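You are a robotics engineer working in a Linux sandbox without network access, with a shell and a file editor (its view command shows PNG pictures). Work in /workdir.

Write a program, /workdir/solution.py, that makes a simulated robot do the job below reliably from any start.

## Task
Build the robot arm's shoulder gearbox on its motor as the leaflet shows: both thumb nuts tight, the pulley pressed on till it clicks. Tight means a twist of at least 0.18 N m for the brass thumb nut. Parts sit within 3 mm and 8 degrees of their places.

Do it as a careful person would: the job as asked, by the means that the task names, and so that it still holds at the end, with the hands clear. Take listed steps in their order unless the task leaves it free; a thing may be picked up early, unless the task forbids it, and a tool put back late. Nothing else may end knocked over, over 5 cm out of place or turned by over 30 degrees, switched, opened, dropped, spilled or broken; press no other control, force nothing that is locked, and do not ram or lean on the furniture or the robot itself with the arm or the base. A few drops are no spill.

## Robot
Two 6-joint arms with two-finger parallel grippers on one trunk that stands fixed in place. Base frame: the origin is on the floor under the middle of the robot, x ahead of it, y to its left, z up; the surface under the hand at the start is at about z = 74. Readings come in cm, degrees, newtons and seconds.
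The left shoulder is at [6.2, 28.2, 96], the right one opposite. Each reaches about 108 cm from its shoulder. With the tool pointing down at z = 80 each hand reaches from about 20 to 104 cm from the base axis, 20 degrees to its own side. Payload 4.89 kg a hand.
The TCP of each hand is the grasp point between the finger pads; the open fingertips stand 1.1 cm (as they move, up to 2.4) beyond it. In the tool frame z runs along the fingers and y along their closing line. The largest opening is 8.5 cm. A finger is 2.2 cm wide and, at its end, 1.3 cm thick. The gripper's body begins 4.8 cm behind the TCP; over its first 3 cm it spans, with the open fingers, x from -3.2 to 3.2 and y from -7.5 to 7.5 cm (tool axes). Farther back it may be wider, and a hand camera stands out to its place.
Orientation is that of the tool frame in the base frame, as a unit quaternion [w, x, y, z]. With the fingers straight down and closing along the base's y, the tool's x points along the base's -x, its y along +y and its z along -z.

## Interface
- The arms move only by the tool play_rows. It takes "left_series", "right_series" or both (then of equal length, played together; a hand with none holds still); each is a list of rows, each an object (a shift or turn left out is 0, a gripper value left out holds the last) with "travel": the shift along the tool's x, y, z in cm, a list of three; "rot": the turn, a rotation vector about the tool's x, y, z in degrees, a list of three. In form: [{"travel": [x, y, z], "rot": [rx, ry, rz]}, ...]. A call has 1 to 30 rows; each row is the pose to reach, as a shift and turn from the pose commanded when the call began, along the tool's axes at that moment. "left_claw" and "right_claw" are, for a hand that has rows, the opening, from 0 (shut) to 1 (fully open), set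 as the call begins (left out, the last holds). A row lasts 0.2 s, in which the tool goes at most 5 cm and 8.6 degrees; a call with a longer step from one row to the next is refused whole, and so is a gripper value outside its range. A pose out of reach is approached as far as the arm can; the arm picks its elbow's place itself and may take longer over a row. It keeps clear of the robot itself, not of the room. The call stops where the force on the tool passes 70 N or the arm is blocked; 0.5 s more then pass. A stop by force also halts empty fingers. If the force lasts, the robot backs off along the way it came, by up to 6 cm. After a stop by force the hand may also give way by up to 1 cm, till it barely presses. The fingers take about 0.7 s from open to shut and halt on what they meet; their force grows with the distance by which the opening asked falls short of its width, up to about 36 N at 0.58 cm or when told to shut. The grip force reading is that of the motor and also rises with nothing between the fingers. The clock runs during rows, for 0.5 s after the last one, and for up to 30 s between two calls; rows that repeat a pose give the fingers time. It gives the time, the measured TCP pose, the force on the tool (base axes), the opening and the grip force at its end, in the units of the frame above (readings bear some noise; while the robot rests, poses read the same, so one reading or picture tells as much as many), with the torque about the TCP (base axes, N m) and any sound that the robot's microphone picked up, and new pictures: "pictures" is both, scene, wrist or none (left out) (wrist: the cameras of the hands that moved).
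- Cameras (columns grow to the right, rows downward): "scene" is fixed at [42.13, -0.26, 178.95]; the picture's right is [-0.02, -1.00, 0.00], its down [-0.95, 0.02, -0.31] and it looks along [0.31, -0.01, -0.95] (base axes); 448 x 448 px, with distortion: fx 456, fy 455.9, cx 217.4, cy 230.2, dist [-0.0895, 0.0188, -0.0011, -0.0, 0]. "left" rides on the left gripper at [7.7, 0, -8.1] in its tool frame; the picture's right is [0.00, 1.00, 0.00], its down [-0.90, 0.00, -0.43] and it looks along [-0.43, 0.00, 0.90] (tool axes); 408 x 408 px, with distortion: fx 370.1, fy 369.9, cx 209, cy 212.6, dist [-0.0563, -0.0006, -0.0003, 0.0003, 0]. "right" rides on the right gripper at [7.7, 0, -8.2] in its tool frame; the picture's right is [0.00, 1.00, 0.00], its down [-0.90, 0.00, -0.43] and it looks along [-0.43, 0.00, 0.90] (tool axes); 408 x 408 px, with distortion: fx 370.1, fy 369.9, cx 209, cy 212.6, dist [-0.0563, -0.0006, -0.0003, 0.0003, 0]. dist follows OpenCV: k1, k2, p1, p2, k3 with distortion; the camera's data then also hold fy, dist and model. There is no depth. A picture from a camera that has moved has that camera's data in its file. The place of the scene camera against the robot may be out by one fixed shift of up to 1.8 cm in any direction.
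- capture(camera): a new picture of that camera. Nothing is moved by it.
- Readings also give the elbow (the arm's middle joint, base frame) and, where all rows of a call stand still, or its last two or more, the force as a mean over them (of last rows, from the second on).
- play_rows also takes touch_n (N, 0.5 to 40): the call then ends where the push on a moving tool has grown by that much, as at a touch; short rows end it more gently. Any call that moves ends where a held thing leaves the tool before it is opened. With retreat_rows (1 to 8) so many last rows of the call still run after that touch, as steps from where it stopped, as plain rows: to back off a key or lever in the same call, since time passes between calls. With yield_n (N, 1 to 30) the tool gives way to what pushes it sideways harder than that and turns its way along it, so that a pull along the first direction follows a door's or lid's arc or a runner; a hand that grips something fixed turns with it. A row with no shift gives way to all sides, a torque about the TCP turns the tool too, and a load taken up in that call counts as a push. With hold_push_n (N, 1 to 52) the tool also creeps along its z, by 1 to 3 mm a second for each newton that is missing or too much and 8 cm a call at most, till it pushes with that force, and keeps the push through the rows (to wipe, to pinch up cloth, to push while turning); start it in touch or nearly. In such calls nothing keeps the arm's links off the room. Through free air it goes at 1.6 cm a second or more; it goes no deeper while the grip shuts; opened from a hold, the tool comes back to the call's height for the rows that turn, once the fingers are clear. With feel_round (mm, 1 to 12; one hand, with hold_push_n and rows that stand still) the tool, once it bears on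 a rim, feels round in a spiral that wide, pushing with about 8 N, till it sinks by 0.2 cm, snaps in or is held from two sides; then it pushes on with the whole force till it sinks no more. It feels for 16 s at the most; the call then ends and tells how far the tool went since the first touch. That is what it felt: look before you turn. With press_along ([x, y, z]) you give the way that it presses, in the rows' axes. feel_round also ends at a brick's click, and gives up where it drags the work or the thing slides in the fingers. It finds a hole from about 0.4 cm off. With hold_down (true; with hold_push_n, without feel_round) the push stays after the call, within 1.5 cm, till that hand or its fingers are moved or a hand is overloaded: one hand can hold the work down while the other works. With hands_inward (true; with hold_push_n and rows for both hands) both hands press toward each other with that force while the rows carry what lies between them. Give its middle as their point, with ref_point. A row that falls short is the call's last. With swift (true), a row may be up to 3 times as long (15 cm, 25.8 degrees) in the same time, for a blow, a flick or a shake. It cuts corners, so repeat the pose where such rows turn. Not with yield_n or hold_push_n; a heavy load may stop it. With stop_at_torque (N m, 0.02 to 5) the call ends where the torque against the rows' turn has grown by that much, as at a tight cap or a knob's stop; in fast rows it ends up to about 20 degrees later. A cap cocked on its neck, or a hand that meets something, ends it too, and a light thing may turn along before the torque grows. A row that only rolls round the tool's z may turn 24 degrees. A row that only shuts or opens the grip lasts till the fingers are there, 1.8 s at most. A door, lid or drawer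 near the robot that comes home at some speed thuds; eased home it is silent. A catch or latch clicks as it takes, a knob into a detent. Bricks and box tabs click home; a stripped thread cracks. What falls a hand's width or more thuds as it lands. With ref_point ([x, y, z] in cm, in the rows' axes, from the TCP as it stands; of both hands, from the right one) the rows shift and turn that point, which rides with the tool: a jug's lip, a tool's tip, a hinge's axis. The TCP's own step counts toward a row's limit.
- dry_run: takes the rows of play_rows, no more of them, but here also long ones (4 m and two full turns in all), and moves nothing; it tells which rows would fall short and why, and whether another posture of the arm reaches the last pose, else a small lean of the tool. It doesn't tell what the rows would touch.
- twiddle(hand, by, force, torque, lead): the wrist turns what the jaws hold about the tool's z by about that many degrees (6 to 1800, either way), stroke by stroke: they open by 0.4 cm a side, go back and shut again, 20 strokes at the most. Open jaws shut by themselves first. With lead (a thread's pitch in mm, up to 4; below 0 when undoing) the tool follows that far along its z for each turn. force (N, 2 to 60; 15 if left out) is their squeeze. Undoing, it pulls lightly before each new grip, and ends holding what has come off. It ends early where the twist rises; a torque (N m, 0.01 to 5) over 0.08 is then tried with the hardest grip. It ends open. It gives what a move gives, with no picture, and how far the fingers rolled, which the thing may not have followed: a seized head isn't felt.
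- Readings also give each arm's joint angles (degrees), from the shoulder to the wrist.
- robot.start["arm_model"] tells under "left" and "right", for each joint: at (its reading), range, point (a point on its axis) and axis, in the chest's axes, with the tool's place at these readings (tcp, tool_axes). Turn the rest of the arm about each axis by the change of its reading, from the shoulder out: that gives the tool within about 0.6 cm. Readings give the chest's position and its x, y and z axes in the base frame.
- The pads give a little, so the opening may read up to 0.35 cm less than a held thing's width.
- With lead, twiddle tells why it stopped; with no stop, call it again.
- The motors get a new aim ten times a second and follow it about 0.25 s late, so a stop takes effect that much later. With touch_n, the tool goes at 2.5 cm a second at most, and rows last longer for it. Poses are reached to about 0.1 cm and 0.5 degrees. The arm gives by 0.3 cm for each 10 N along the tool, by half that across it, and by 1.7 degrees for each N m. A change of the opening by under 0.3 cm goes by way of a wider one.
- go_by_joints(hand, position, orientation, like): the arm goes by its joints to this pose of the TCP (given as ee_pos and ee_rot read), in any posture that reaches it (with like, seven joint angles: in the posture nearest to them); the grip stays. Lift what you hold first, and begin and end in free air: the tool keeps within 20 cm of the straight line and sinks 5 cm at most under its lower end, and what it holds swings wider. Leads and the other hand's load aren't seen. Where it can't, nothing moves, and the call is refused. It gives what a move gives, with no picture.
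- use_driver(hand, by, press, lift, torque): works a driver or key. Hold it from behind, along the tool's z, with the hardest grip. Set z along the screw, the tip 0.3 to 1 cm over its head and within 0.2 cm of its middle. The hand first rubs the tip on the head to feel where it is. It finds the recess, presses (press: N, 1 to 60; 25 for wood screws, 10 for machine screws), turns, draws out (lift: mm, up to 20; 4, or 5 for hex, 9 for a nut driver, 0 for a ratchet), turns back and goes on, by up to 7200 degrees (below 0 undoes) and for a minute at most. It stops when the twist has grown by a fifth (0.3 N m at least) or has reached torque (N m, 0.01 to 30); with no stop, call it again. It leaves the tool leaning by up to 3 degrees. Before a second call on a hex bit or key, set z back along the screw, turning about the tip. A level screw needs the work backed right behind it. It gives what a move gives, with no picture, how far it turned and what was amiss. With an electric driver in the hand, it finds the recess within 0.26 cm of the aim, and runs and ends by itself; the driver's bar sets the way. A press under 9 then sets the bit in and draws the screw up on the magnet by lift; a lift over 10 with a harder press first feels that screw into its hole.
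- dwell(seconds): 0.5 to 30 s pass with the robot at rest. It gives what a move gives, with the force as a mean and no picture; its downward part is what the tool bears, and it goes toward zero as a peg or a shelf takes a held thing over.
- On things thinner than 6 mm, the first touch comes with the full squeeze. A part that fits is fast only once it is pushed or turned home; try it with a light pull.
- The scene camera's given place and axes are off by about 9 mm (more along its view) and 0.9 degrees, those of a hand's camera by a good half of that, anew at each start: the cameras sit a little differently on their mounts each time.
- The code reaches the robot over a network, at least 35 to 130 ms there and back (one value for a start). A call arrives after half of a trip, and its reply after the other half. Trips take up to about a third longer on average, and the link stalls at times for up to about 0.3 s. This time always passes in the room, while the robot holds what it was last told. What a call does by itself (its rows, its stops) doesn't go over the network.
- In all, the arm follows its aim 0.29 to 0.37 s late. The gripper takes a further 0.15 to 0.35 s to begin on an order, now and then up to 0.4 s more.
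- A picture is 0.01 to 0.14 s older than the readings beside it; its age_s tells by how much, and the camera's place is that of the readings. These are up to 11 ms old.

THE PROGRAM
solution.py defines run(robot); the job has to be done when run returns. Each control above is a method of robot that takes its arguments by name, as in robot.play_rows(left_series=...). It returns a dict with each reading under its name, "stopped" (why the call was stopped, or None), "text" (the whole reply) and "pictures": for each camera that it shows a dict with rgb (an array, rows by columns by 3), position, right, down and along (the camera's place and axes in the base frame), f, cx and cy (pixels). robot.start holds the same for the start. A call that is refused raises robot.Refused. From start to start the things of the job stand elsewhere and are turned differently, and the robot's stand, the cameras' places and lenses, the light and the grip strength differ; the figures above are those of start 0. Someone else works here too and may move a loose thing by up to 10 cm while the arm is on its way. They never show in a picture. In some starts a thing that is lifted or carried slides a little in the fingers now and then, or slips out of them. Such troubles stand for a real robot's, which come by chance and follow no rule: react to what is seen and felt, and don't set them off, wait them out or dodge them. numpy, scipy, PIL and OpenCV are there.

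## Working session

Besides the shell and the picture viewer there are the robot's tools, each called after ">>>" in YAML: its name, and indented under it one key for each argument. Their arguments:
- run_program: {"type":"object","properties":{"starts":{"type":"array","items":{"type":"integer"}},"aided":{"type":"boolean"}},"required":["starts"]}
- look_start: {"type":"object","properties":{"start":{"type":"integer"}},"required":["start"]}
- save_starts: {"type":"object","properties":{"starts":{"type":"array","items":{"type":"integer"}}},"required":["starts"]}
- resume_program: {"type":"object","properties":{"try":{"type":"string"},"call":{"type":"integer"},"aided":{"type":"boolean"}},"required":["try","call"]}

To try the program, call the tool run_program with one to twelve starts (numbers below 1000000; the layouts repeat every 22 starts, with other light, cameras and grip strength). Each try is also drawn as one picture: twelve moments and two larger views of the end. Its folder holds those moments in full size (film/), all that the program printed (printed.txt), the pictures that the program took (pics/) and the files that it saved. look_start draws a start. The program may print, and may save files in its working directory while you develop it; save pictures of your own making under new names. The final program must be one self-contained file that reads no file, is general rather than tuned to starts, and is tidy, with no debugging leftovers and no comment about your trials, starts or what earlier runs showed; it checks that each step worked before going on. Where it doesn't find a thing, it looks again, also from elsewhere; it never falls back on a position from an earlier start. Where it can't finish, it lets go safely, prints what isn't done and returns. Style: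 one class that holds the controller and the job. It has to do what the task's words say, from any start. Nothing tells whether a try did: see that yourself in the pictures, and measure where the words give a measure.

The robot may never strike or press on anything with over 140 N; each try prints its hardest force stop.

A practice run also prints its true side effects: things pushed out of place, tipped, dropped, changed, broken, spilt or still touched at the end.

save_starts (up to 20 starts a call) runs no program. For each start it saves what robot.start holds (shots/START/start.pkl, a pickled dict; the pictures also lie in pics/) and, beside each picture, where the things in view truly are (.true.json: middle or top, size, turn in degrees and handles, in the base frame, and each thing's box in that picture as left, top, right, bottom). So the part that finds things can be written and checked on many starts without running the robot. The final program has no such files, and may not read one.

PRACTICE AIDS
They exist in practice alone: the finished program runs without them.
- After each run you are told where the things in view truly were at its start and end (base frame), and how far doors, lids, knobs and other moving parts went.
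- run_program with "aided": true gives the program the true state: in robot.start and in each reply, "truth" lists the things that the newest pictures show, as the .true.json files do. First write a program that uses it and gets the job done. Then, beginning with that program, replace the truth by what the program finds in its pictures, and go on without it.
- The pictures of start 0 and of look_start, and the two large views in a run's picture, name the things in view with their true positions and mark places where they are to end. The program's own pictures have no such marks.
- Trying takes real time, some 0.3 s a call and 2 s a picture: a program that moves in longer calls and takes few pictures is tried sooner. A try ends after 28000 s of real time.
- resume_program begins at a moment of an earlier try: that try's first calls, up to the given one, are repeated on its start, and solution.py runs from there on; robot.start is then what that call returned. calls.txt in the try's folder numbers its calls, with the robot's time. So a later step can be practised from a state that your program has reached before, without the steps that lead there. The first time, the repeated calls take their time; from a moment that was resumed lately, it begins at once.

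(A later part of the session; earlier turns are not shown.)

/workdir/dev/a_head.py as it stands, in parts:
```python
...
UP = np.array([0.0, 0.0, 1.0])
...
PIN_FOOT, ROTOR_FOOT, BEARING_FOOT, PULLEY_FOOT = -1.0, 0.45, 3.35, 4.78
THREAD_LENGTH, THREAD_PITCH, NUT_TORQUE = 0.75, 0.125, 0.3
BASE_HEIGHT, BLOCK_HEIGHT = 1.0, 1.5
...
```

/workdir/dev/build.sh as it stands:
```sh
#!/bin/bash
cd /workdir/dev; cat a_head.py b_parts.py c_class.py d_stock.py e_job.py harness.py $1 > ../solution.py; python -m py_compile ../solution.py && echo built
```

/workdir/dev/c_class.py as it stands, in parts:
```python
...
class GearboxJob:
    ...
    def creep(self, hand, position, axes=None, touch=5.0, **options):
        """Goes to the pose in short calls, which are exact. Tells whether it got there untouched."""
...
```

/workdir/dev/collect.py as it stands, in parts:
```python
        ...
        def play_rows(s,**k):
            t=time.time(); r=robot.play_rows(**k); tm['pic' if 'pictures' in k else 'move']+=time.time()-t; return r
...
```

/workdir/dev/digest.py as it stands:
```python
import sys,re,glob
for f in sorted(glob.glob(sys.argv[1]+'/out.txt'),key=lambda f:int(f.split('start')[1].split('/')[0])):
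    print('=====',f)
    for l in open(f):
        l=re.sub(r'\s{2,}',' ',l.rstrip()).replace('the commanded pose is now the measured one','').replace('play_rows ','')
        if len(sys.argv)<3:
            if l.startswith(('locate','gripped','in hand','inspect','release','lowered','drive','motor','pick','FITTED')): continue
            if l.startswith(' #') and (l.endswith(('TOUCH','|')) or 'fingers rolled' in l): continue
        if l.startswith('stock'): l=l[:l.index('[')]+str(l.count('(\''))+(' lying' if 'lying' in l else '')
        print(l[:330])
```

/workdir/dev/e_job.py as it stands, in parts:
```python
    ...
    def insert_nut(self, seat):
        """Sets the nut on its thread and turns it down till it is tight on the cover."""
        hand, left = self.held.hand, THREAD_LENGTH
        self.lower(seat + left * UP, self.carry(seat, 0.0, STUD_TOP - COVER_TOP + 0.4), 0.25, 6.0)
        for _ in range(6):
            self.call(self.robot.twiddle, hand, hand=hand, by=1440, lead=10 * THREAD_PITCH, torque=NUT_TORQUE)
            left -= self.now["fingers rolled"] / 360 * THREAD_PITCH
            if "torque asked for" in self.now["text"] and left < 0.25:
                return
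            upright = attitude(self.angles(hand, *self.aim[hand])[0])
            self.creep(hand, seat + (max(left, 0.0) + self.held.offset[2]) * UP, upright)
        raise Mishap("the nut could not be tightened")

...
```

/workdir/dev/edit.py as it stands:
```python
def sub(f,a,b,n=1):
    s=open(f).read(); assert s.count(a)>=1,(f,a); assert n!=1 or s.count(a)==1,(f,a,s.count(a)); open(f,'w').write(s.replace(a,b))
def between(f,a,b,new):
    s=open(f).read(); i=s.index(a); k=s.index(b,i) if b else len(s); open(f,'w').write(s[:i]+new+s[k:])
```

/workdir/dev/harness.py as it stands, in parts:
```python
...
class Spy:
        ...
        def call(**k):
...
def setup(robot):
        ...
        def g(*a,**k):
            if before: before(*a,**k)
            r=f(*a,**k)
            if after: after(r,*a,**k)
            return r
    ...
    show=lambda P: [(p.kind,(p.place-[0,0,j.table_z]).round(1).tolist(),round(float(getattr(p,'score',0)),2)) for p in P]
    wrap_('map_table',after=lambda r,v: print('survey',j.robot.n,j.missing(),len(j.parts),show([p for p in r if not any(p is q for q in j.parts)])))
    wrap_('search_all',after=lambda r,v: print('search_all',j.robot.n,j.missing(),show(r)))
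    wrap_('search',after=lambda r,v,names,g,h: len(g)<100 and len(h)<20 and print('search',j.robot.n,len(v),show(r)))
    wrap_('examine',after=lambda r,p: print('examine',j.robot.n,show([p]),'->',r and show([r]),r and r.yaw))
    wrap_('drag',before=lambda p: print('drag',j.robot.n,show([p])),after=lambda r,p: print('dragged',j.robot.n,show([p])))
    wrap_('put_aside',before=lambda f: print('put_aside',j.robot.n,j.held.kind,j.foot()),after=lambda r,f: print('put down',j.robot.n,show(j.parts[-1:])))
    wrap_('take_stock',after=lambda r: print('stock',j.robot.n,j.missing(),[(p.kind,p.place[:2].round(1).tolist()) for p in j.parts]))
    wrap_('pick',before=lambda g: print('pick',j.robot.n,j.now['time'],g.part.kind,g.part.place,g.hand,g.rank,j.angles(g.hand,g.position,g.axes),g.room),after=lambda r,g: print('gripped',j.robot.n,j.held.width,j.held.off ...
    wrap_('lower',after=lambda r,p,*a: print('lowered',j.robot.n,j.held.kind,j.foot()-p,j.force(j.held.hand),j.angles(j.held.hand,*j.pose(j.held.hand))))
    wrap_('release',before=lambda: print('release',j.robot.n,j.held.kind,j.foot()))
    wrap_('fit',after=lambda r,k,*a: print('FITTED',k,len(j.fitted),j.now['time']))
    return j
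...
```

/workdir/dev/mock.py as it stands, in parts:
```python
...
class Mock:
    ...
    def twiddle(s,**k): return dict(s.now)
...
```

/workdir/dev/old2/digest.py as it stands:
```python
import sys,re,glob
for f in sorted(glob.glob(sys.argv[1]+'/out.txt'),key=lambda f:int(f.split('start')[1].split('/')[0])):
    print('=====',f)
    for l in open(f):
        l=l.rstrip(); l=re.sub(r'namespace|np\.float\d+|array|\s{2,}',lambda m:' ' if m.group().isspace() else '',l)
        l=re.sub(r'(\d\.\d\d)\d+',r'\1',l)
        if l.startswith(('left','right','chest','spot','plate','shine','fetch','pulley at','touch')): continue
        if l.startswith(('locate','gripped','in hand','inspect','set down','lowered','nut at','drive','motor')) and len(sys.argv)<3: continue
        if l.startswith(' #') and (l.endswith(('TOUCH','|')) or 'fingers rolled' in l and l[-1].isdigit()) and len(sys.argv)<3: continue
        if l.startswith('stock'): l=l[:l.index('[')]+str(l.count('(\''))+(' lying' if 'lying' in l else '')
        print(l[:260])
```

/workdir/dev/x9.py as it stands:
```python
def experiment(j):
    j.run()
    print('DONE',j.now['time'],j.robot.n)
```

```bash
cd /workdir/dev; for s in 030_start130 030_start127 031_start222 029_start119 031_start229; do echo == $s; python digest.py "../runs/$s" all | awk '/FITTED cover/,/FITTED nut 13/' | grep -e twiddle -e 'lowered' -e 'gripped' -e 'TOUCH' -e '^inspect' -e 'feel' -e 'in hand' | sed "s/{'hand.*0.3}//" | cut -c1-170; done
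```

```text
== 030_start130
in hand 545 nut [71.46 17.11 73.98] [-0.01 0.01 0. ] 0.0 0.93 0.5
gripped 546 2.77 [ 0.01 -0. 2.79]
in hand 548 nut [86.1 4.21 86.48] [-0.22 -0.06 0. ] 0.0 0.91 0.12
 #554 t=913.4 l {'touch_n': 6.0} pos=[85.98, 4.21, 86.9] F=[0.0, 0.1, 0.1] w=2.75 | stopped in row 3 (left hand): TOUCH
lowered 554 nut [ 0. 0.01 -0.02] [0. 0.1 0.1] [ 0.23 -0.34 0.11]
 #555 t=978.4 twiddle l  pos=[85.97, 4.19, 86.62] F=[-0.1, 0.0, 0.7] w=4.14 | fingers rolled: 1070.0 strokes: 7
 #557 t=1042.7 twiddle l  pos=[85.95, 4.19, 86.28] F=[0.0, 0.4, 0.3] w=4.14 | fingers rolled: 900.0 strokes: 6
 #559 t=1114.0 twiddle l  pos=[85.98, 4.19, 86.21] F=[0.1, 0.1, -0.2] w=4.14 | fingers rolled: 626.0 strokes: 8 stopped: the twist at the wrist rose to the torque asked f
inspect 564 nut [85.99 4.21 83.38] [0.01 0.03 0. ] 0.0 1.0 0.81
gripped 577 2.78 [ 0.66 -0. 2.88]
 #581 t=1147.5 l {'touch_n': 3.0} pos=[73.67, 3.12, 76.92] F=[0.5, 0.3, 0.9] w=2.78 | stopped in row 3 (left hand): TOUCH
in hand 594 nut [74.09 3.01 73.98] [ 0.02 -0.01 0. ] -0.0 0.9 0.5
gripped 595 2.79 [ 0.01 -0. 2.7 ]
in hand 597 nut [85.98 15.91 86.58] [ 0.02 -0.01 0. ] 0.0 0.89 0.48
 #603 t=1180.6 l {'touch_n': 6.0} pos=[86.0, 15.81, 86.79] F=[-0.5, 0.0, 0.6] w=2.76 | stopped in row 3 (left hand): TOUCH
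lowered 603 nut [ 0.02 -0.02 -0.04] [-0.5 0. 0.6] [-0.46 -0.35 -0.34]
 #604 t=1244.3 twiddle l  pos=[85.97, 15.81, 86.43] F=[0.4, -0.2, 0.0] w=4.17 | fingers rolled: 1060.0 strokes: 7
 #606 t=1307.4 twiddle l  pos=[85.96, 15.8, 86.18] F=[0.8, -0.1, 0.4] w=4.17 | fingers rolled: 900.0 strokes: 6
 #608 t=1384.9 twiddle l  pos=[86.03, 15.85, 86.12] F=[-0.6, -0.7, 0.5] w=4.17 | fingers rolled: 657.0 strokes: 8
 #610 t=1465.2 twiddle l  pos=[86.03, 15.8, 85.73] F=[0.3, 0.2, 0.7] w=4.12 | fingers rolled: 849.0 strokes: 8
 #612 t=1535.0 twiddle l  pos=[86.02, 15.81, 86.06] F=[0.8, -0.4, 0.0] w=4.17 | fingers rolled: 841.0 strokes: 7
 #614 t=1581.2 twiddle l  pos=[85.98, 15.81, 86.01] F=[1.0, 0.3, -0.6] w=4.17 | fingers rolled: 205.0 strokes: 5 stopped: the twist at the wrist rose to the torque asked 
inspect 619 nut [85.99 15.81 83.38] [-0.02 0.02 0. ] -0.0 1.0 0.98
== 030_start127
in hand 455 nut [ 66.21 -15. 73.99] [-0.03 -0.02 0. ] 0.0 0.88 0.46
gripped 456 2.75 [0.09 0. 2.77]
in hand 458 nut [80.92 4.32 86.61] [-0.1 -0.15 0. ] -0.0 0.91 0.19
 #463 t=779.7 r {'touch_n': 6.0} pos=[81.08, 4.26, 86.91] F=[-0.2, 0.8, -0.4] w=2.75 | stopped in row 3 (right hand): TOUCH
lowered 463 nut [0.01 0.01 0. ] [-0.2 0.8 -0.4] [40.24 -0.12 0.32]
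 #464 t=846.6 twiddle r  pos=[80.98, 4.18, 86.61] F=[0.3, 0.6, -0.1] w=4.17 | fingers rolled: 1070.0 strokes: 7
 #466 t=911.6 twiddle r  pos=[80.98, 4.2, 86.22] F=[0.3, 0.2, -0.4] w=4.17 | fingers rolled: 900.0 strokes: 6
 #468 t=987.4 twiddle r  pos=[80.96, 4.25, 86.16] F=[0.4, 0.7, 0.6] w=4.17 | fingers rolled: 541.0 strokes: 8
 #470 t=1055.6 twiddle r  pos=[81.02, 4.16, 86.11] F=[0.3, 0.4, 0.1] w=4.17 | fingers rolled: 520.0 strokes: 8 stopped: the twist at the wrist rose to the torque asked fo
inspect 475 nut [81. 4.2 83.39] [ 0. -0.03 0. ] -0.0 1.0 0.96
gripped 489 2.69 [0.35 0. 2.84]
 #494 t=1097.0 l {'touch_n': 3.0} pos=[92.86, 18.16, 76.85] F=[0.5, 0.6, 1.2] w=2.69 | stopped in row 3 (left hand): TOUCH
in hand 507 nut [93.03 18.1 73.99] [-0.09 0.04 0. ] 0.0 0.78 0.42
gripped 508 2.7 [0.02 0. 2.79]
in hand 510 nut [80.87 15.68 86.65] [-0.3 0.15 0. ] -0.0 0.8 0.17
 #515 t=1131.6 l {'touch_n': 6.0} pos=[81.02, 15.78, 86.91] F=[0.1, -0.4, -0.1] w=2.7 | stopped in row 3 (left hand): TOUCH
lowered 515 nut [ 0.03 -0.02 -0.02] [ 0.1 -0.4 -0.1] [-10.1 -0.23 0.02]
 #516 t=1197.3 twiddle l  pos=[80.95, 15.79, 86.65] F=[-0.1, -0.3, -0.2] w=4.17 | fingers rolled: 1050.0 strokes: 7
 #518 t=1262.5 twiddle l  pos=[80.99, 15.79, 86.37] F=[-0.7, 0.1, 0.5] w=4.17 | fingers rolled: 900.0 strokes: 6
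 #520 t=1336.5 twiddle l  pos=[80.97, 15.78, 86.16] F=[0.3, -0.1, 0.0] w=4.17 | fingers rolled: 611.0 strokes: 8 stopped: the twist at the wrist rose to the torque asked 
inspect 525 nut [80.98 15.8 83.39] [-0.04 0.02 0. ] -0.0 1.0 0.85
== 031_start222
in hand 504 nut [79.58 28.52 73.96] [-0.13 0.06 0. ] 0.0 0.93 0.15
gripped 505 2.8 [ 0.09 -0. 2.77]
in hand 507 nut [86. 9.13 86.76] [-0.22 0.18 0. ] -0.0 0.93 0.15
 #514 t=856.6 l {'touch_n': 6.0} pos=[86.07, 9.18, 86.85] F=[0.7, -0.3, -0.5] w=2.8 | stopped in row 2 (left hand): TOUCH
lowered 514 nut [ 0.01 -0.03 -0.03] [ 0.7 -0.3 -0.5] [ 0.57 -0.34 0.11]
 #515 t=923.9 twiddle l  pos=[85.99, 9.2, 86.5] F=[-0.3, -0.1, -0.1] w=4.18 | fingers rolled: 1060.0 strokes: 7
 #517 t=988.9 twiddle l  pos=[86.05, 9.22, 86.3] F=[-0.3, 0.3, 0.4] w=4.18 | fingers rolled: 900.0 strokes: 6
 #519 t=1075.1 twiddle l  pos=[86.0, 9.19, 86.16] F=[0.1, -0.3, 0.5] w=4.26 | fingers rolled: 536.0 strokes: 9
 #521 t=1134.8 twiddle l  pos=[85.99, 9.17, 86.02] F=[-0.1, 0.5, 0.4] w=4.14 | fingers rolled: 636.0 strokes: 6 stopped: the twist at the wrist rose to the torque asked f
inspect 526 nut [85.98 9.21 83.36] [-0.03 -0.01 0. ] 0.0 1.0 0.88
gripped 540 2.8 [0.45 0. 2.86]
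 #545 t=1179.6 r {'touch_n': 3.0} pos=[73.93, 9.01, 76.86] F=[-0.1, 0.0, 0.4] w=2.8 | stopped in row 3 (right hand): TOUCH
in hand 559 nut [74.01 9.04 73.96] [-0.04 -0.01 0. ] 0.0 0.95 0.46
gripped 560 2.73 [ 0.04 -0. 2.83]
in hand 562 nut [86.04 20.79 86.51] [-0.04 -0.01 0. ] 0.0 0.91 0.42
 #567 t=1218.4 l {'touch_n': 6.0} pos=[86.07, 20.9, 87.38] F=[0.1, -1.0, -0.7] w=2.73 | stopped in row 3 (left hand): TOUCH
 #568 t=1223.5 l {'hold_push_n': 6.0, 'feel_round': 2.0} pos=[86.08, 20.81, 86.89] F=[0.9, -0.9, 1.0] w=2.73 | the left tool went since the first touch: [-0.01, -0.04, -0
lowered 568 nut [ 0.03 -0.01 -0.05] [ 0.9 -0.9 1. ] [-10.44 0.31 -0.37]
 #569 t=1290.5 twiddle l  pos=[86.03, 20.79, 86.54] F=[0.1, 0.0, 0.4] w=4.16 | fingers rolled: 1050.0 strokes: 7
 #571 t=1355.4 twiddle l  pos=[85.97, 20.77, 86.17] F=[0.1, 0.4, 0.2] w=4.16 | fingers rolled: 900.0 strokes: 6
 #573 t=1417.3 twiddle l  pos=[86.0, 20.78, 86.24] F=[0.1, -0.1, 0.0] w=4.16 | fingers rolled: 458.0 strokes: 7 stopped: the twist at the wrist rose to the torque asked f
inspect 578 nut [85.99 20.81 83.36] [-0.02 0.04 0. ] 0.0 1.0 0.94
== 029_start119
gripped 885 2.72 [ 0.26 -0. 2.9 ]
 #890 t=1582.5 l {'touch_n': 3.0} pos=[94.76, 28.46, 76.87] F=[0.6, 1.2, 0.2] w=2.72 | stopped in row 2 (left hand): TOUCH
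in hand 903 nut [95.02 28.3 73.98] [-0.4 0.01 0. ] -0.0 0.86 0.15
gripped 904 2.76 [0.01 0. 2.72]
in hand 906 nut [85.86 9.17 86.43] [ 0.04 -0.02 0. ] 0.0 0.85 0.25
 #912 t=1618.2 l {'touch_n': 6.0} pos=[86.08, 9.2, 86.81] F=[-0.4, 0.0, 0.3] w=2.71 | stopped in row 3 (left hand): TOUCH
lowered 912 nut [ 0.05 0. -0.04] [-0.4 0. 0.3] [0.12 0.46 0.12]
 #913 t=1683.0 twiddle l  pos=[86.0, 9.17, 86.49] F=[0.2, -0.4, -0.5] w=4.16 | fingers rolled: 1060.0 strokes: 7
 #915 t=1746.9 twiddle l  pos=[86.05, 9.19, 86.15] F=[-0.1, 0.4, -0.7] w=4.16 | fingers rolled: 900.0 strokes: 6
 #917 t=1806.0 twiddle l  pos=[85.96, 9.22, 86.14] F=[0.7, -0.8, -0.6] w=4.16 | fingers rolled: 378.0 strokes: 7 stopped: the twist at the wrist rose to the torque asked 
inspect 922 nut [86. 9.2 83.38] [-0.03 0.02 0. ] -0.0 1.0 0.92
gripped 935 2.73 [-0.68 0. 2.87]
 #940 t=1845.2 l {'touch_n': 3.0} pos=[95.0, 28.84, 76.9] F=[-0.4, 0.1, 0.6] w=2.73 | stopped in row 3 (left hand): TOUCH
in hand 953 nut [94.87 28.5 73.98] [-0.21 0.02 0. ] -0.0 0.87 0.21
gripped 954 2.75 [ 0.05 -0. 2.77]
in hand 956 nut [85.95 20.83 86.5 ] [-0.22 -0. 0. ] 0.0 0.88 0.15
 #961 t=1880.1 l {'touch_n': 6.0} pos=[86.07, 20.81, 86.88] F=[-1.8, -2.1, -1.2] w=2.75 | stopped in row 3 (left hand): TOUCH
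lowered 961 nut [ 0.02 0. -0.02] [-1.8 -2.1 -1.2] [-0.11 0.34 -0.11]
 #962 t=1944.6 twiddle l  pos=[86.01, 20.81, 86.58] F=[-0.2, 0.3, 0.1] w=4.14 | fingers rolled: 1060.0 strokes: 7
 #964 t=2009.1 twiddle l  pos=[86.02, 20.82, 86.26] F=[0.0, 1.1, 0.2] w=4.14 | fingers rolled: 900.0 strokes: 6
 #966 t=2073.1 twiddle l  pos=[85.98, 20.77, 86.17] F=[0.0, 0.2, 0.3] w=4.15 | fingers rolled: 535.0 strokes: 7
 #968 t=2133.4 twiddle l  pos=[85.97, 20.82, 86.2] F=[0.0, 0.4, 0.3] w=4.15 | fingers rolled: 308.0 strokes: 7 stopped: the twist at the wrist rose to the torque asked fo
inspect 973 nut [85.99 20.8 83.38] [-0. 0.02 0. ] 0.0 1.0 0.94
== 031_start229
gripped 554 2.69 [0.26 0. 3.02]
 #558 t=935.1 l {'touch_n': 3.0} pos=[94.71, 28.54, 76.98] F=[-0.1, 0.0, 0.2] w=2.69 | stopped in row 3 (left hand): TOUCH
in hand 572 nut [94.99 28.57 73.94] [-0.01 -0.01 0. ] -0.0 0.91 0.46
gripped 573 2.77 [-0.04 -0. 2.71]
in hand 575 nut [86.09 9.51 86.46] [-0.2 -0. 0. ] 0.0 0.8 0.21
 #580 t=970.0 l {'touch_n': 6.0} pos=[85.97, 9.2, 86.76] F=[-0.1, 0.8, 0.2] w=2.71 | stopped in row 3 (left hand): TOUCH
lowered 580 nut [-0. -0.01 -0.04] [-0.1 0.8 0.2] [ 0.11 0.23 -0.11]
 #581 t=1035.2 twiddle l  pos=[86.01, 9.16, 86.44] F=[0.3, 0.2, -0.3] w=4.15 | fingers rolled: 1060.0 strokes: 7
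 #583 t=1099.5 twiddle l  pos=[85.97, 9.15, 86.11] F=[-0.3, 0.3, 0.1] w=4.15 | fingers rolled: 900.0 strokes: 6
 #585 t=1134.6 twiddle l  pos=[86.02, 9.19, 86.01] F=[0.4, 0.5, -0.3] w=4.15 | fingers rolled: 203.0 strokes: 4 stopped: the twist at the wrist rose to the torque asked f
inspect 590 nut [86. 9.21 83.34] [-0.03 -0.01 0. ] 0.0 1.0 0.92
gripped 603 2.74 [-0.59 0. 3. ]
 #608 t=1174.4 l {'touch_n': 3.0} pos=[95.05, 28.93, 76.94] F=[0.2, -0.1, 0.8] w=2.74 | stopped in row 3 (left hand): TOUCH
in hand 621 nut [94.96 28.51 73.94] [ 0.02 -0.01 0. ] -0.0 0.91 0.44
gripped 622 2.72 [-0.17 -0. 2.78]
in hand 624 nut [85.97 21.03 86.44] [ 0.01 -0.01 0. ] 0.0 0.86 0.46
 #630 t=1210.1 l {'touch_n': 6.0} pos=[85.88, 20.84, 86.83] F=[-0.4, -0.3, 1.0] w=2.72 | stopped in row 3 (left hand): TOUCH
lowered 630 nut [ 0.05 -0.01 -0.05] [-0.4 -0.3 1. ] [-9.98 0.32 -0.26]
 #631 t=1274.8 twiddle l  pos=[86.01, 20.78, 86.49] F=[-0.1, -0.3, 0.2] w=4.15 | fingers rolled: 1050.0 strokes: 7
 #633 t=1338.3 twiddle l  pos=[86.04, 20.82, 86.25] F=[0.7, 0.2, 0.3] w=4.15 | fingers rolled: 900.0 strokes: 6
 #635 t=1413.3 twiddle l  pos=[86.02, 20.78, 86.12] F=[-0.4, 0.2, 1.2] w=4.15 | fingers rolled: 646.0 strokes: 8
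 #637 t=1427.1 twiddle l  pos=[86.03, 20.77, 86.13] F=[0.4, -0.4, 0.5] w=4.15 | fingers rolled: 1.0 strokes: 2 stopped: the twist at the wrist rose to the torque asked fo
inspect 642 nut [85.98 20.81 83.34] [-0. 0.01 0. ] -0.0 1.0 0.94
```

```bash
cd /workdir/dev; grep -n twiddle ../runs/030_start130/calls.txt | cut -c1-200; sed -n 604,612p ../runs/030_start130/calls.txt | cut -c1-220; cat > ../solution.py <<'E'
import numpy as np
def nuts(robot):
    r=robot.capture(camera='scene'); t=r['truth']; t=t['things'] if isinstance(t,dict) else t
    r=robot.capture(camera='left'); u=r['truth']; u=u['things'] if isinstance(u,dict) else u
    return [(x['centre'],x.get('yaw')) for x in t+u if 'nut' in x['name'] and x['centre'][1]>10][:1]
def tq(r): return r['left_ft_torque'][2], r['left_grip_width'], r['left_grasp_force']
def run(robot):
    print(robot.start['text'][-300:]); print(nuts(robot))
    r=robot.twiddle(hand='left',by=190,lead=1.25,torque=0.1); print(r['text'][-200:].replace('\n',' | ')); print(nuts(robot))
    for rep in range(3):
        r=robot.play_rows(left_series=[{}]*3,left_claw=0.0); print('shut',tq(r))
        for k in range(12):
            r=robot.play_rows(left_series=[{'rot':[0,0,3.0]},{'rot':[0,0,3.0]}]); print(k,tq(r),r['left_joint angles'][-1],r['stopped'],nuts(robot) if k%3==2 else '')
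        r=robot.play_rows(left_series=[{}]*3,left_claw=0.5)
        r=robot.play_rows(left_series=[{'rot':[0,0,-13.0]},{'rot':[0,0,-26.0]}]); print('open',tq(r),nuts(robot))
    for force,torque in ((15,0.3),(15,0.25),(30,0.3),(60,0.3),(60,0.25),(15,0.3),(15,0.25),(30,0.3),(60,0.3),(60,0.25)):
        r=robot.twiddle(hand='left',by=400,lead=0.01,torque=torque,force=force); print(force,torque,r['time'],r['text'][r['text'].index('fingers rolled'):].replace('\n',' | '),nuts(robot))
E
```

```text
555:555 978.4 s twiddle
557:557 1042.7 s twiddle
559:559 1114.0 s twiddle
604:604 1244.3 s twiddle
606:606 1307.4 s twiddle
608:608 1384.9 s twiddle
610:610 1465.2 s twiddle
612:612 1535.0 s twiddle
614:614 1581.2 s twiddle
604 1244.3 s twiddle
605 1245.2 s play_rows
606 1307.4 s twiddle
607 1308.3 s play_rows
608 1384.9 s twiddle
609 1385.7 s play_rows
610 1465.2 s twiddle
611 1466.2 s play_rows
612 1535.0 s twiddle
```

>>> resume_program:
  try: "030_start130"
  call: 607
  aided: true

```text
start 130: the program ran to its end; ended at 1256 s after 110 calls; force stops 0; side effects: none; picture: runs/032_start130/film.png
truly, at the start (base frame, cm): steel bearing middle [86.9, 29.7, 74.6], turned 4.0 degrees; steel bearing middle [81.0, 22.8, 74.6], turned 106.0 degrees; orange lobed disc middle [74.5, 30.5, 74.6], turned 176.0 degrees; steel ring pin middle [70.0, 4.5, 75.7], turned -93.0 degrees; steel ring pin middle [92.4, -1.3, 75.7], turned -119.0 degrees; steel ring pin middle [79.0, -25.1, 75.7], turned 101.0 degrees; steel ring pin middle [96.8, -13.4, 75.7], turned 125.0 degrees; steel ring pin middle [83.4, -12.2, 75.7], turned -108.0 degrees; steel ring pin middle [85.6, -15.4, 75.7], turned 51.0 degrees; steel ring pin middle [70.1, -4.1, 75.7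], turned -9.0 degrees; teal output rotor middle [86.8, 23.7, 76.8], turned 164.0 degrees; white gearbox cover middle [88.0, 44.8, 74.8], turned -105.0 degrees; brass thumb nut middle [71.5, 17.1, 74.7], turned 100.0 degrees; brass thumb nut middle [91.7, -8.8, 74.7], turned -86.0 degrees; white timing pulley middle [94.5, -22.4, 74.9], turned 13.0 degrees; shoulder motor middle [86.0, 10.0, 79.3], turned -90.0 degrees
truly, at the end (base frame, cm): steel ring pin middle [89.1, 10.7, 81.1], turned 4.0 degrees; teal output rotor middle [86.0, 10.0, 83.5], turned 150.0 degrees; white gearbox cover middle [86.1, 9.9, 83.7], turned -90.0 degrees; brass thumb nut middle [86.0, 4.2, 84.1], turned 90.0 degrees; brass thumb nut middle [91.7, -8.8, 74.7], turned -86.0 degrees; white timing pulley middle [94.5, -22.4, 74.9], turned 13.0 degrees; shoulder motor middle [86.0, 10.0, 79.3], turned -90.0 degrees; leaflet middle [118.2, 5.2, 87.3], turned -96.0 degrees
axes: [[1.0, 0.0, 0.0], [0.0, 1.0, 0.0], [0.0, 0.0, 1.0]] | fingers rolled: 0.0 | strokes: 0 | stopped: the jaws are shut, and hold nothing
[]
shut (0.01, 0.01, 18.6)
0 (-0.02, 0.01, 18.6) -37.1 None 
1 (0.0, 0.01, 18.5) -40.0 None 
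2 (-0.03, 0.01, 18.3) -42.8 None []
3 (-0.04, 0.01, 18.8) -46.0 None 
4 (0.01, 0.01, 19.0) -48.9 None 
5 (-0.01, 0.01, 19.1) -51.9 None []
6 (0.01, 0.01, 19.4) -55.0 None 
7 (-0.01, 0.01, 19.1) -57.8 None 
8 (0.0, 0.01, 18.8) -61.0 None []
9 (0.02, 0.01, 18.5) -63.9 None 
10 (0.02, 0.01, 18.1) -67.1 None 
11 (0.01, 0.01, 19.2) -69.9 None []
open (0.03, 4.24, 0.0) []
shut (0.01, 0.01, 18.0)
0 (0.03, 0.01, 18.0) -47.2 None 
1 (-0.02, 0.01, 18.2) -50.0 None 
2 (0.0, 0.01, 17.9) -52.9 None []
3 (-0.02, 0.01, 18.1) -55.9 None 
4 (-0.02, 0.01, 18.3) -59.1 None 
5 (0.01, 0.01, 17.7) -62.0 None []
6 (-0.04, 0.01, 17.2) -64.9 None 
7 (0.0, 0.01, 18.0) -67.9 None 
8 (0.03, 0.01, 17.7) -70.9 None []
9 (-0.02, 0.01, 17.7) -74.1 None 
10 (0.02, 0.01, 18.5) -77.0 None 
11 (-0.01, 0.01, 18.1) -80.0 None []
open (-0.01, 4.24, 0.0) []
shut (-0.02, 0.02, 17.8)
0 (0.04, 0.02, 17.3) -56.9 None 
1 (-0.03, 0.02, 17.2) -60.1 None 
2 (-0.01, 0.02, 18.2) -62.9 None []
3 (0.01, 0.02, 17.3) -66.0 None 
4 (-0.04, 0.02, 17.7) -69.1 None 
5 (-0.02, 0.02, 17.8) -71.9 None []
6 (0.01, 0.02, 17.2) -75.2 None 
7 (-0.02, 0.02, 17.6) -77.8 None 
8 (-0.02, 0.02, 17.6) -81.0 None []
9 (-0.01, 0.02, 17.8) -84.3 None 
10 (0.0, 0.02, 18.0) -86.9 None 
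11 (0.02, 0.02, 17.6) -90.2 None []
open (0.01, 4.18, 0.1) []
15 0.3 1234.2 fingers rolled: 0.0 | strokes: 0 | stopped: the jaws are shut, and hold nothing []
15 0.25 1236.5 fingers rolled: 0.0 | strokes: 0 | stopped: the jaws are shut, and hold nothing []
30 0.3 1238.9 fingers rolled: 0.0 | strokes: 0 | stopped: the jaws are shut, and hold nothing []
60 0.3 1241.2 fingers rolled: 0.0 | strokes: 0 | stopped: the jaws are shut, and hold nothing []
60 0.25 1243.6 fingers rolled: 0.0 | strokes: 0 | stopped: the jaws are shut, and hold nothing []
15 0.3 1245.9 fingers rolled: 0.0 | strokes: 0 | stopped: the jaws are shut, and hold nothing []
15 0.25 1248.3 fingers rolled: 0.0 | strokes: 0 | stopped: the jaws are shut, and hold nothing []
30 0.3 1250.6 fingers rolled: 0.0 | strokes: 0 | stopped: the jaws are shut, and hold nothing []
60 0.3 1253.0 fingers rolled: 0.0 | strokes: 0 | stopped: the jaws are shut, and hold nothing []
60 0.25 1255.3 fingers rolled: 0.0 | strokes: 0 | stopped: the jaws are shut, and hold nothing []
```

```bash
cd /workdir/dev; sed -i "s/x\['centre'\]\[1\]>10/abs(x['centre'][1]-4.2)<1/" ../solution.py
```

```text
(no output)
```

>>> resume_program:
  try: "030_start130"
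  call: 558
  aided: true

```text
start 130: the program ran to its end; ended at 1465 s after 110 calls; force stops 0; side effects: none; picture: runs/033_start130/film.png
truly, at the start (base frame, cm): steel bearing middle [86.9, 29.7, 74.6], turned 4.0 degrees; steel bearing middle [81.0, 22.8, 74.6], turned 106.0 degrees; orange lobed disc middle [74.5, 30.5, 74.6], turned 176.0 degrees; steel ring pin middle [70.0, 4.5, 75.7], turned -93.0 degrees; steel ring pin middle [92.4, -1.3, 75.7], turned -119.0 degrees; steel ring pin middle [79.0, -25.1, 75.7], turned 101.0 degrees; steel ring pin middle [96.8, -13.4, 75.7], turned 125.0 degrees; steel ring pin middle [83.4, -12.2, 75.7], turned -108.0 degrees; steel ring pin middle [85.6, -15.4, 75.7], turned 51.0 degrees; steel ring pin middle [70.1, -4.1, 75.7], turned -9.0 degrees; teal output rotor middle [86.8, 23.7, 76.8], turned 164.0 degrees; white gearbox cover middle [88.0, 44.8, 74.8], turned -105.0 degrees; brass thumb nut middle [71.5, 17.1, 74.7], turned 100.0 degrees; brass thumb nut middle [91.7, -8.8, 74.7], turned -86.0 degrees; white timing pulley middle [94.5, -22.4, 74.9], turned 13.0 degrees; shoulder motor middle [86.0, 10.0, 79.3], turned -90.0 degrees
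truly, at the end (base frame, cm): steel bearing middle [86.9, 29.7, 74.6], turned 4.0 degrees; steel ring pin middle [82.9, 10.7, 81.1], turned -14.0 degrees; steel ring pin middle [83.5, 8.0, 81.1], turned 112.0 degrees; teal output rotor middle [86.0, 10.0, 83.5], turned 150.0 degrees; white gearbox cover middle [86.0, 9.9, 83.7], turned -90.0 degrees; brass thumb nut middle [85.9, 4.2, 84.1], turned 81.0 degrees; brass thumb nut middle [91.7, -8.8, 74.7], turned -86.0 degrees; white timing pulley middle [94.5, -22.4, 74.9], turned 13.0 degrees; shoulder motor middle [86.0, 10.0, 79.3], turned -90.0 degrees; leaflet middle [118.2, 5.2, 87.3], turned -96.0 degrees
0.2, 2.77, 22.7) -7.5 None 
8 (0.14, 2.79, 22.7) -10.6 None [([86.0, 4.2, 84.1], 89.0)]
9 (0.13, 2.79, 22.6) -13.7 None 
10 (0.11, 2.79, 22.3) -17.0 None 
11 (0.07, 2.79, 23.3) -20.0 None [([86.0, 4.2, 84.1], 89.0)]
open (0.0, 4.27, 0.1) [([86.0, 4.2, 84.1], 89.0)]
shut (-0.02, 2.74, 23.2)
0 (-0.04, 2.73, 22.7) 3.1 None 
1 (0.16, 2.67, 22.3) 0.5 None 
2 (0.24, 2.72, 22.4) -2.4 None [([86.0, 4.2, 84.1], 88.0)]
3 (0.2, 2.76, 23.3) -5.4 None 
4 (0.22, 2.76, 22.4) -8.8 None 
5 (0.16, 2.8, 23.3) -11.7 None [([86.0, 4.2, 84.1], 88.0)]
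6 (0.09, 2.8, 22.8) -14.9 None 
7 (0.12, 2.8, 22.6) -17.7 None 
8 (0.05, 2.8, 22.4) -20.8 None [([86.0, 4.2, 84.1], 88.0)]
9 (0.01, 2.76, 22.8) -24.1 None 
10 (-0.02, 2.69, 22.7) -27.1 None 
11 (0.12, 2.69, 22.8) -29.8 None [([86.0, 4.2, 84.1], 88.0)]
open (0.02, 4.24, 0.0) [([86.0, 4.2, 84.1], 88.0)]
shut (0.02, 2.7, 23.4)
0 (0.21, 2.74, 22.8) -6.6 None 
1 (0.18, 2.74, 22.3) -9.5 None 
2 (0.14, 2.8, 23.3) -12.8 None [([86.0, 4.2, 84.1], 87.0)]
3 (0.13, 2.8, 22.9) -15.6 None 
4 (0.09, 2.8, 22.6) -18.7 None 
5 (0.04, 2.76, 23.1) -21.9 None [([86.0, 4.2, 84.1], 87.0)]
6 (-0.02, 2.76, 22.9) -24.9 None 
7 (-0.02, 2.73, 22.6) -28.1 None 
8 (0.11, 2.73, 22.7) -30.7 None [([86.0, 4.2, 84.1], 87.0)]
9 (0.28, 2.73, 22.8) -33.4 None 
10 (0.21, 2.75, 22.7) -36.5 None 
11 (0.18, 2.75, 22.8) -39.6 None [([86.0, 4.2, 84.1], 87.0)]
open (0.01, 4.28, 0.1) [([86.0, 4.2, 84.1], 87.0)]
15 0.3 1173.9 fingers rolled: 400.0 | strokes: 5 [([86.0, 4.2, 84.1], 85.0)]
15 0.25 1186.7 fingers rolled: 10.0 | strokes: 2 | stopped: the twist at the wrist rose to the torque asked for [([86.0, 4.2, 84.1], 85.0)]
30 0.3 1220.7 fingers rolled: 400.0 | strokes: 4 [([86.0, 4.2, 84.1], 84.0)]
60 0.3 1257.8 fingers rolled: 400.0 | strokes: 4 [([86.0, 4.2, 84.1], 83.0)]
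60 0.25 1271.5 fingers rolled: 10.0 | strokes: 2 | stopped: the twist at the wrist rose to the torque asked for [([86.0, 4.2, 84.1], 83.0)]
15 0.3 1333.3 fingers rolled: 328.0 | strokes: 7 | stopped: the twist at the wrist rose to the torque asked for [([86.0, 4.2, 84.1], 83.0)]
15 0.25 1361.1 fingers rolled: 150.0 | strokes: 4 | stopped: the twist at the wrist rose to the torque asked for [([86.0, 4.2, 84.1], 82.0)]
30 0.3 1394.4 fingers rolled: 400.0 | strokes: 5 [([86.0, 4.2, 84.1], 82.0)]
60 0.3 1440.8 fingers rolled: 400.0 | strokes: 5 [([86.0, 4.2, 84.1], 81.0)]
60 0.25 1465.0 fingers rolled: 9.0 | strokes: 2 | stopped: the twist at the wrist rose to the torque asked for [([85.9, 4.2, 84.1], 81.0)]
```

```bash
cd /workdir/dev; python - <<'E'
from edit import *
sub('a_head.py','THREAD_LENGTH, THREAD_PITCH, NUT_TORQUE = 0.75, 0.125, 0.3','THREAD_LENGTH, THREAD_PITCH, NUT_TORQUES = 0.75, 0.125, (0.3, 0.3, 0.3, 0.25, 0.25, 0.22, 0.22, 0.2)')
sub('e_job.py','''        """Sets the nut on its thread and turns it down till it is tight on the cover."""
''','''        """Sets the nut on its thread and turns it down till it is tight on the cover. A weak grip slips on it
        short of the first twist asked for, so the later ones lie nearer to the 0.18 N m that it needs."""
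''')
sub('e_job.py','''        for _ in range(6):
            self.call(self.robot.twiddle, hand, hand=hand, by=1440, lead=10 * THREAD_PITCH, torque=NUT_TORQUE)
            left -= self.now["fingers rolled"] / 360 * THREAD_PITCH
''','''        for torque in NUT_TORQUES:
            turns = min(left / THREAD_PITCH + 1.0, 4.0)
            self.call(self.robot.twiddle, hand, hand=hand, by=360 * turns, lead=10 * THREAD_PITCH, torque=torque)
            left = max(left - self.now["fingers rolled"] / 360 * THREAD_PITCH, 0.0)
''')
sub('e_job.py','self.creep(hand, seat + (max(left, 0.0) + self.held.offset[2]) * UP, upright)','self.creep(hand, seat + (left + self.held.offset[2]) * UP, upright)')
sub('harness.py',"print('gripped',j.robot.n,j.held.width,j.held.offset)","print('gripped',j.robot.n,j.held.width,j.held.offset,j.now[g.hand+'_grasp_force'])")
E
./build.sh x9.py
```

```text
built
```

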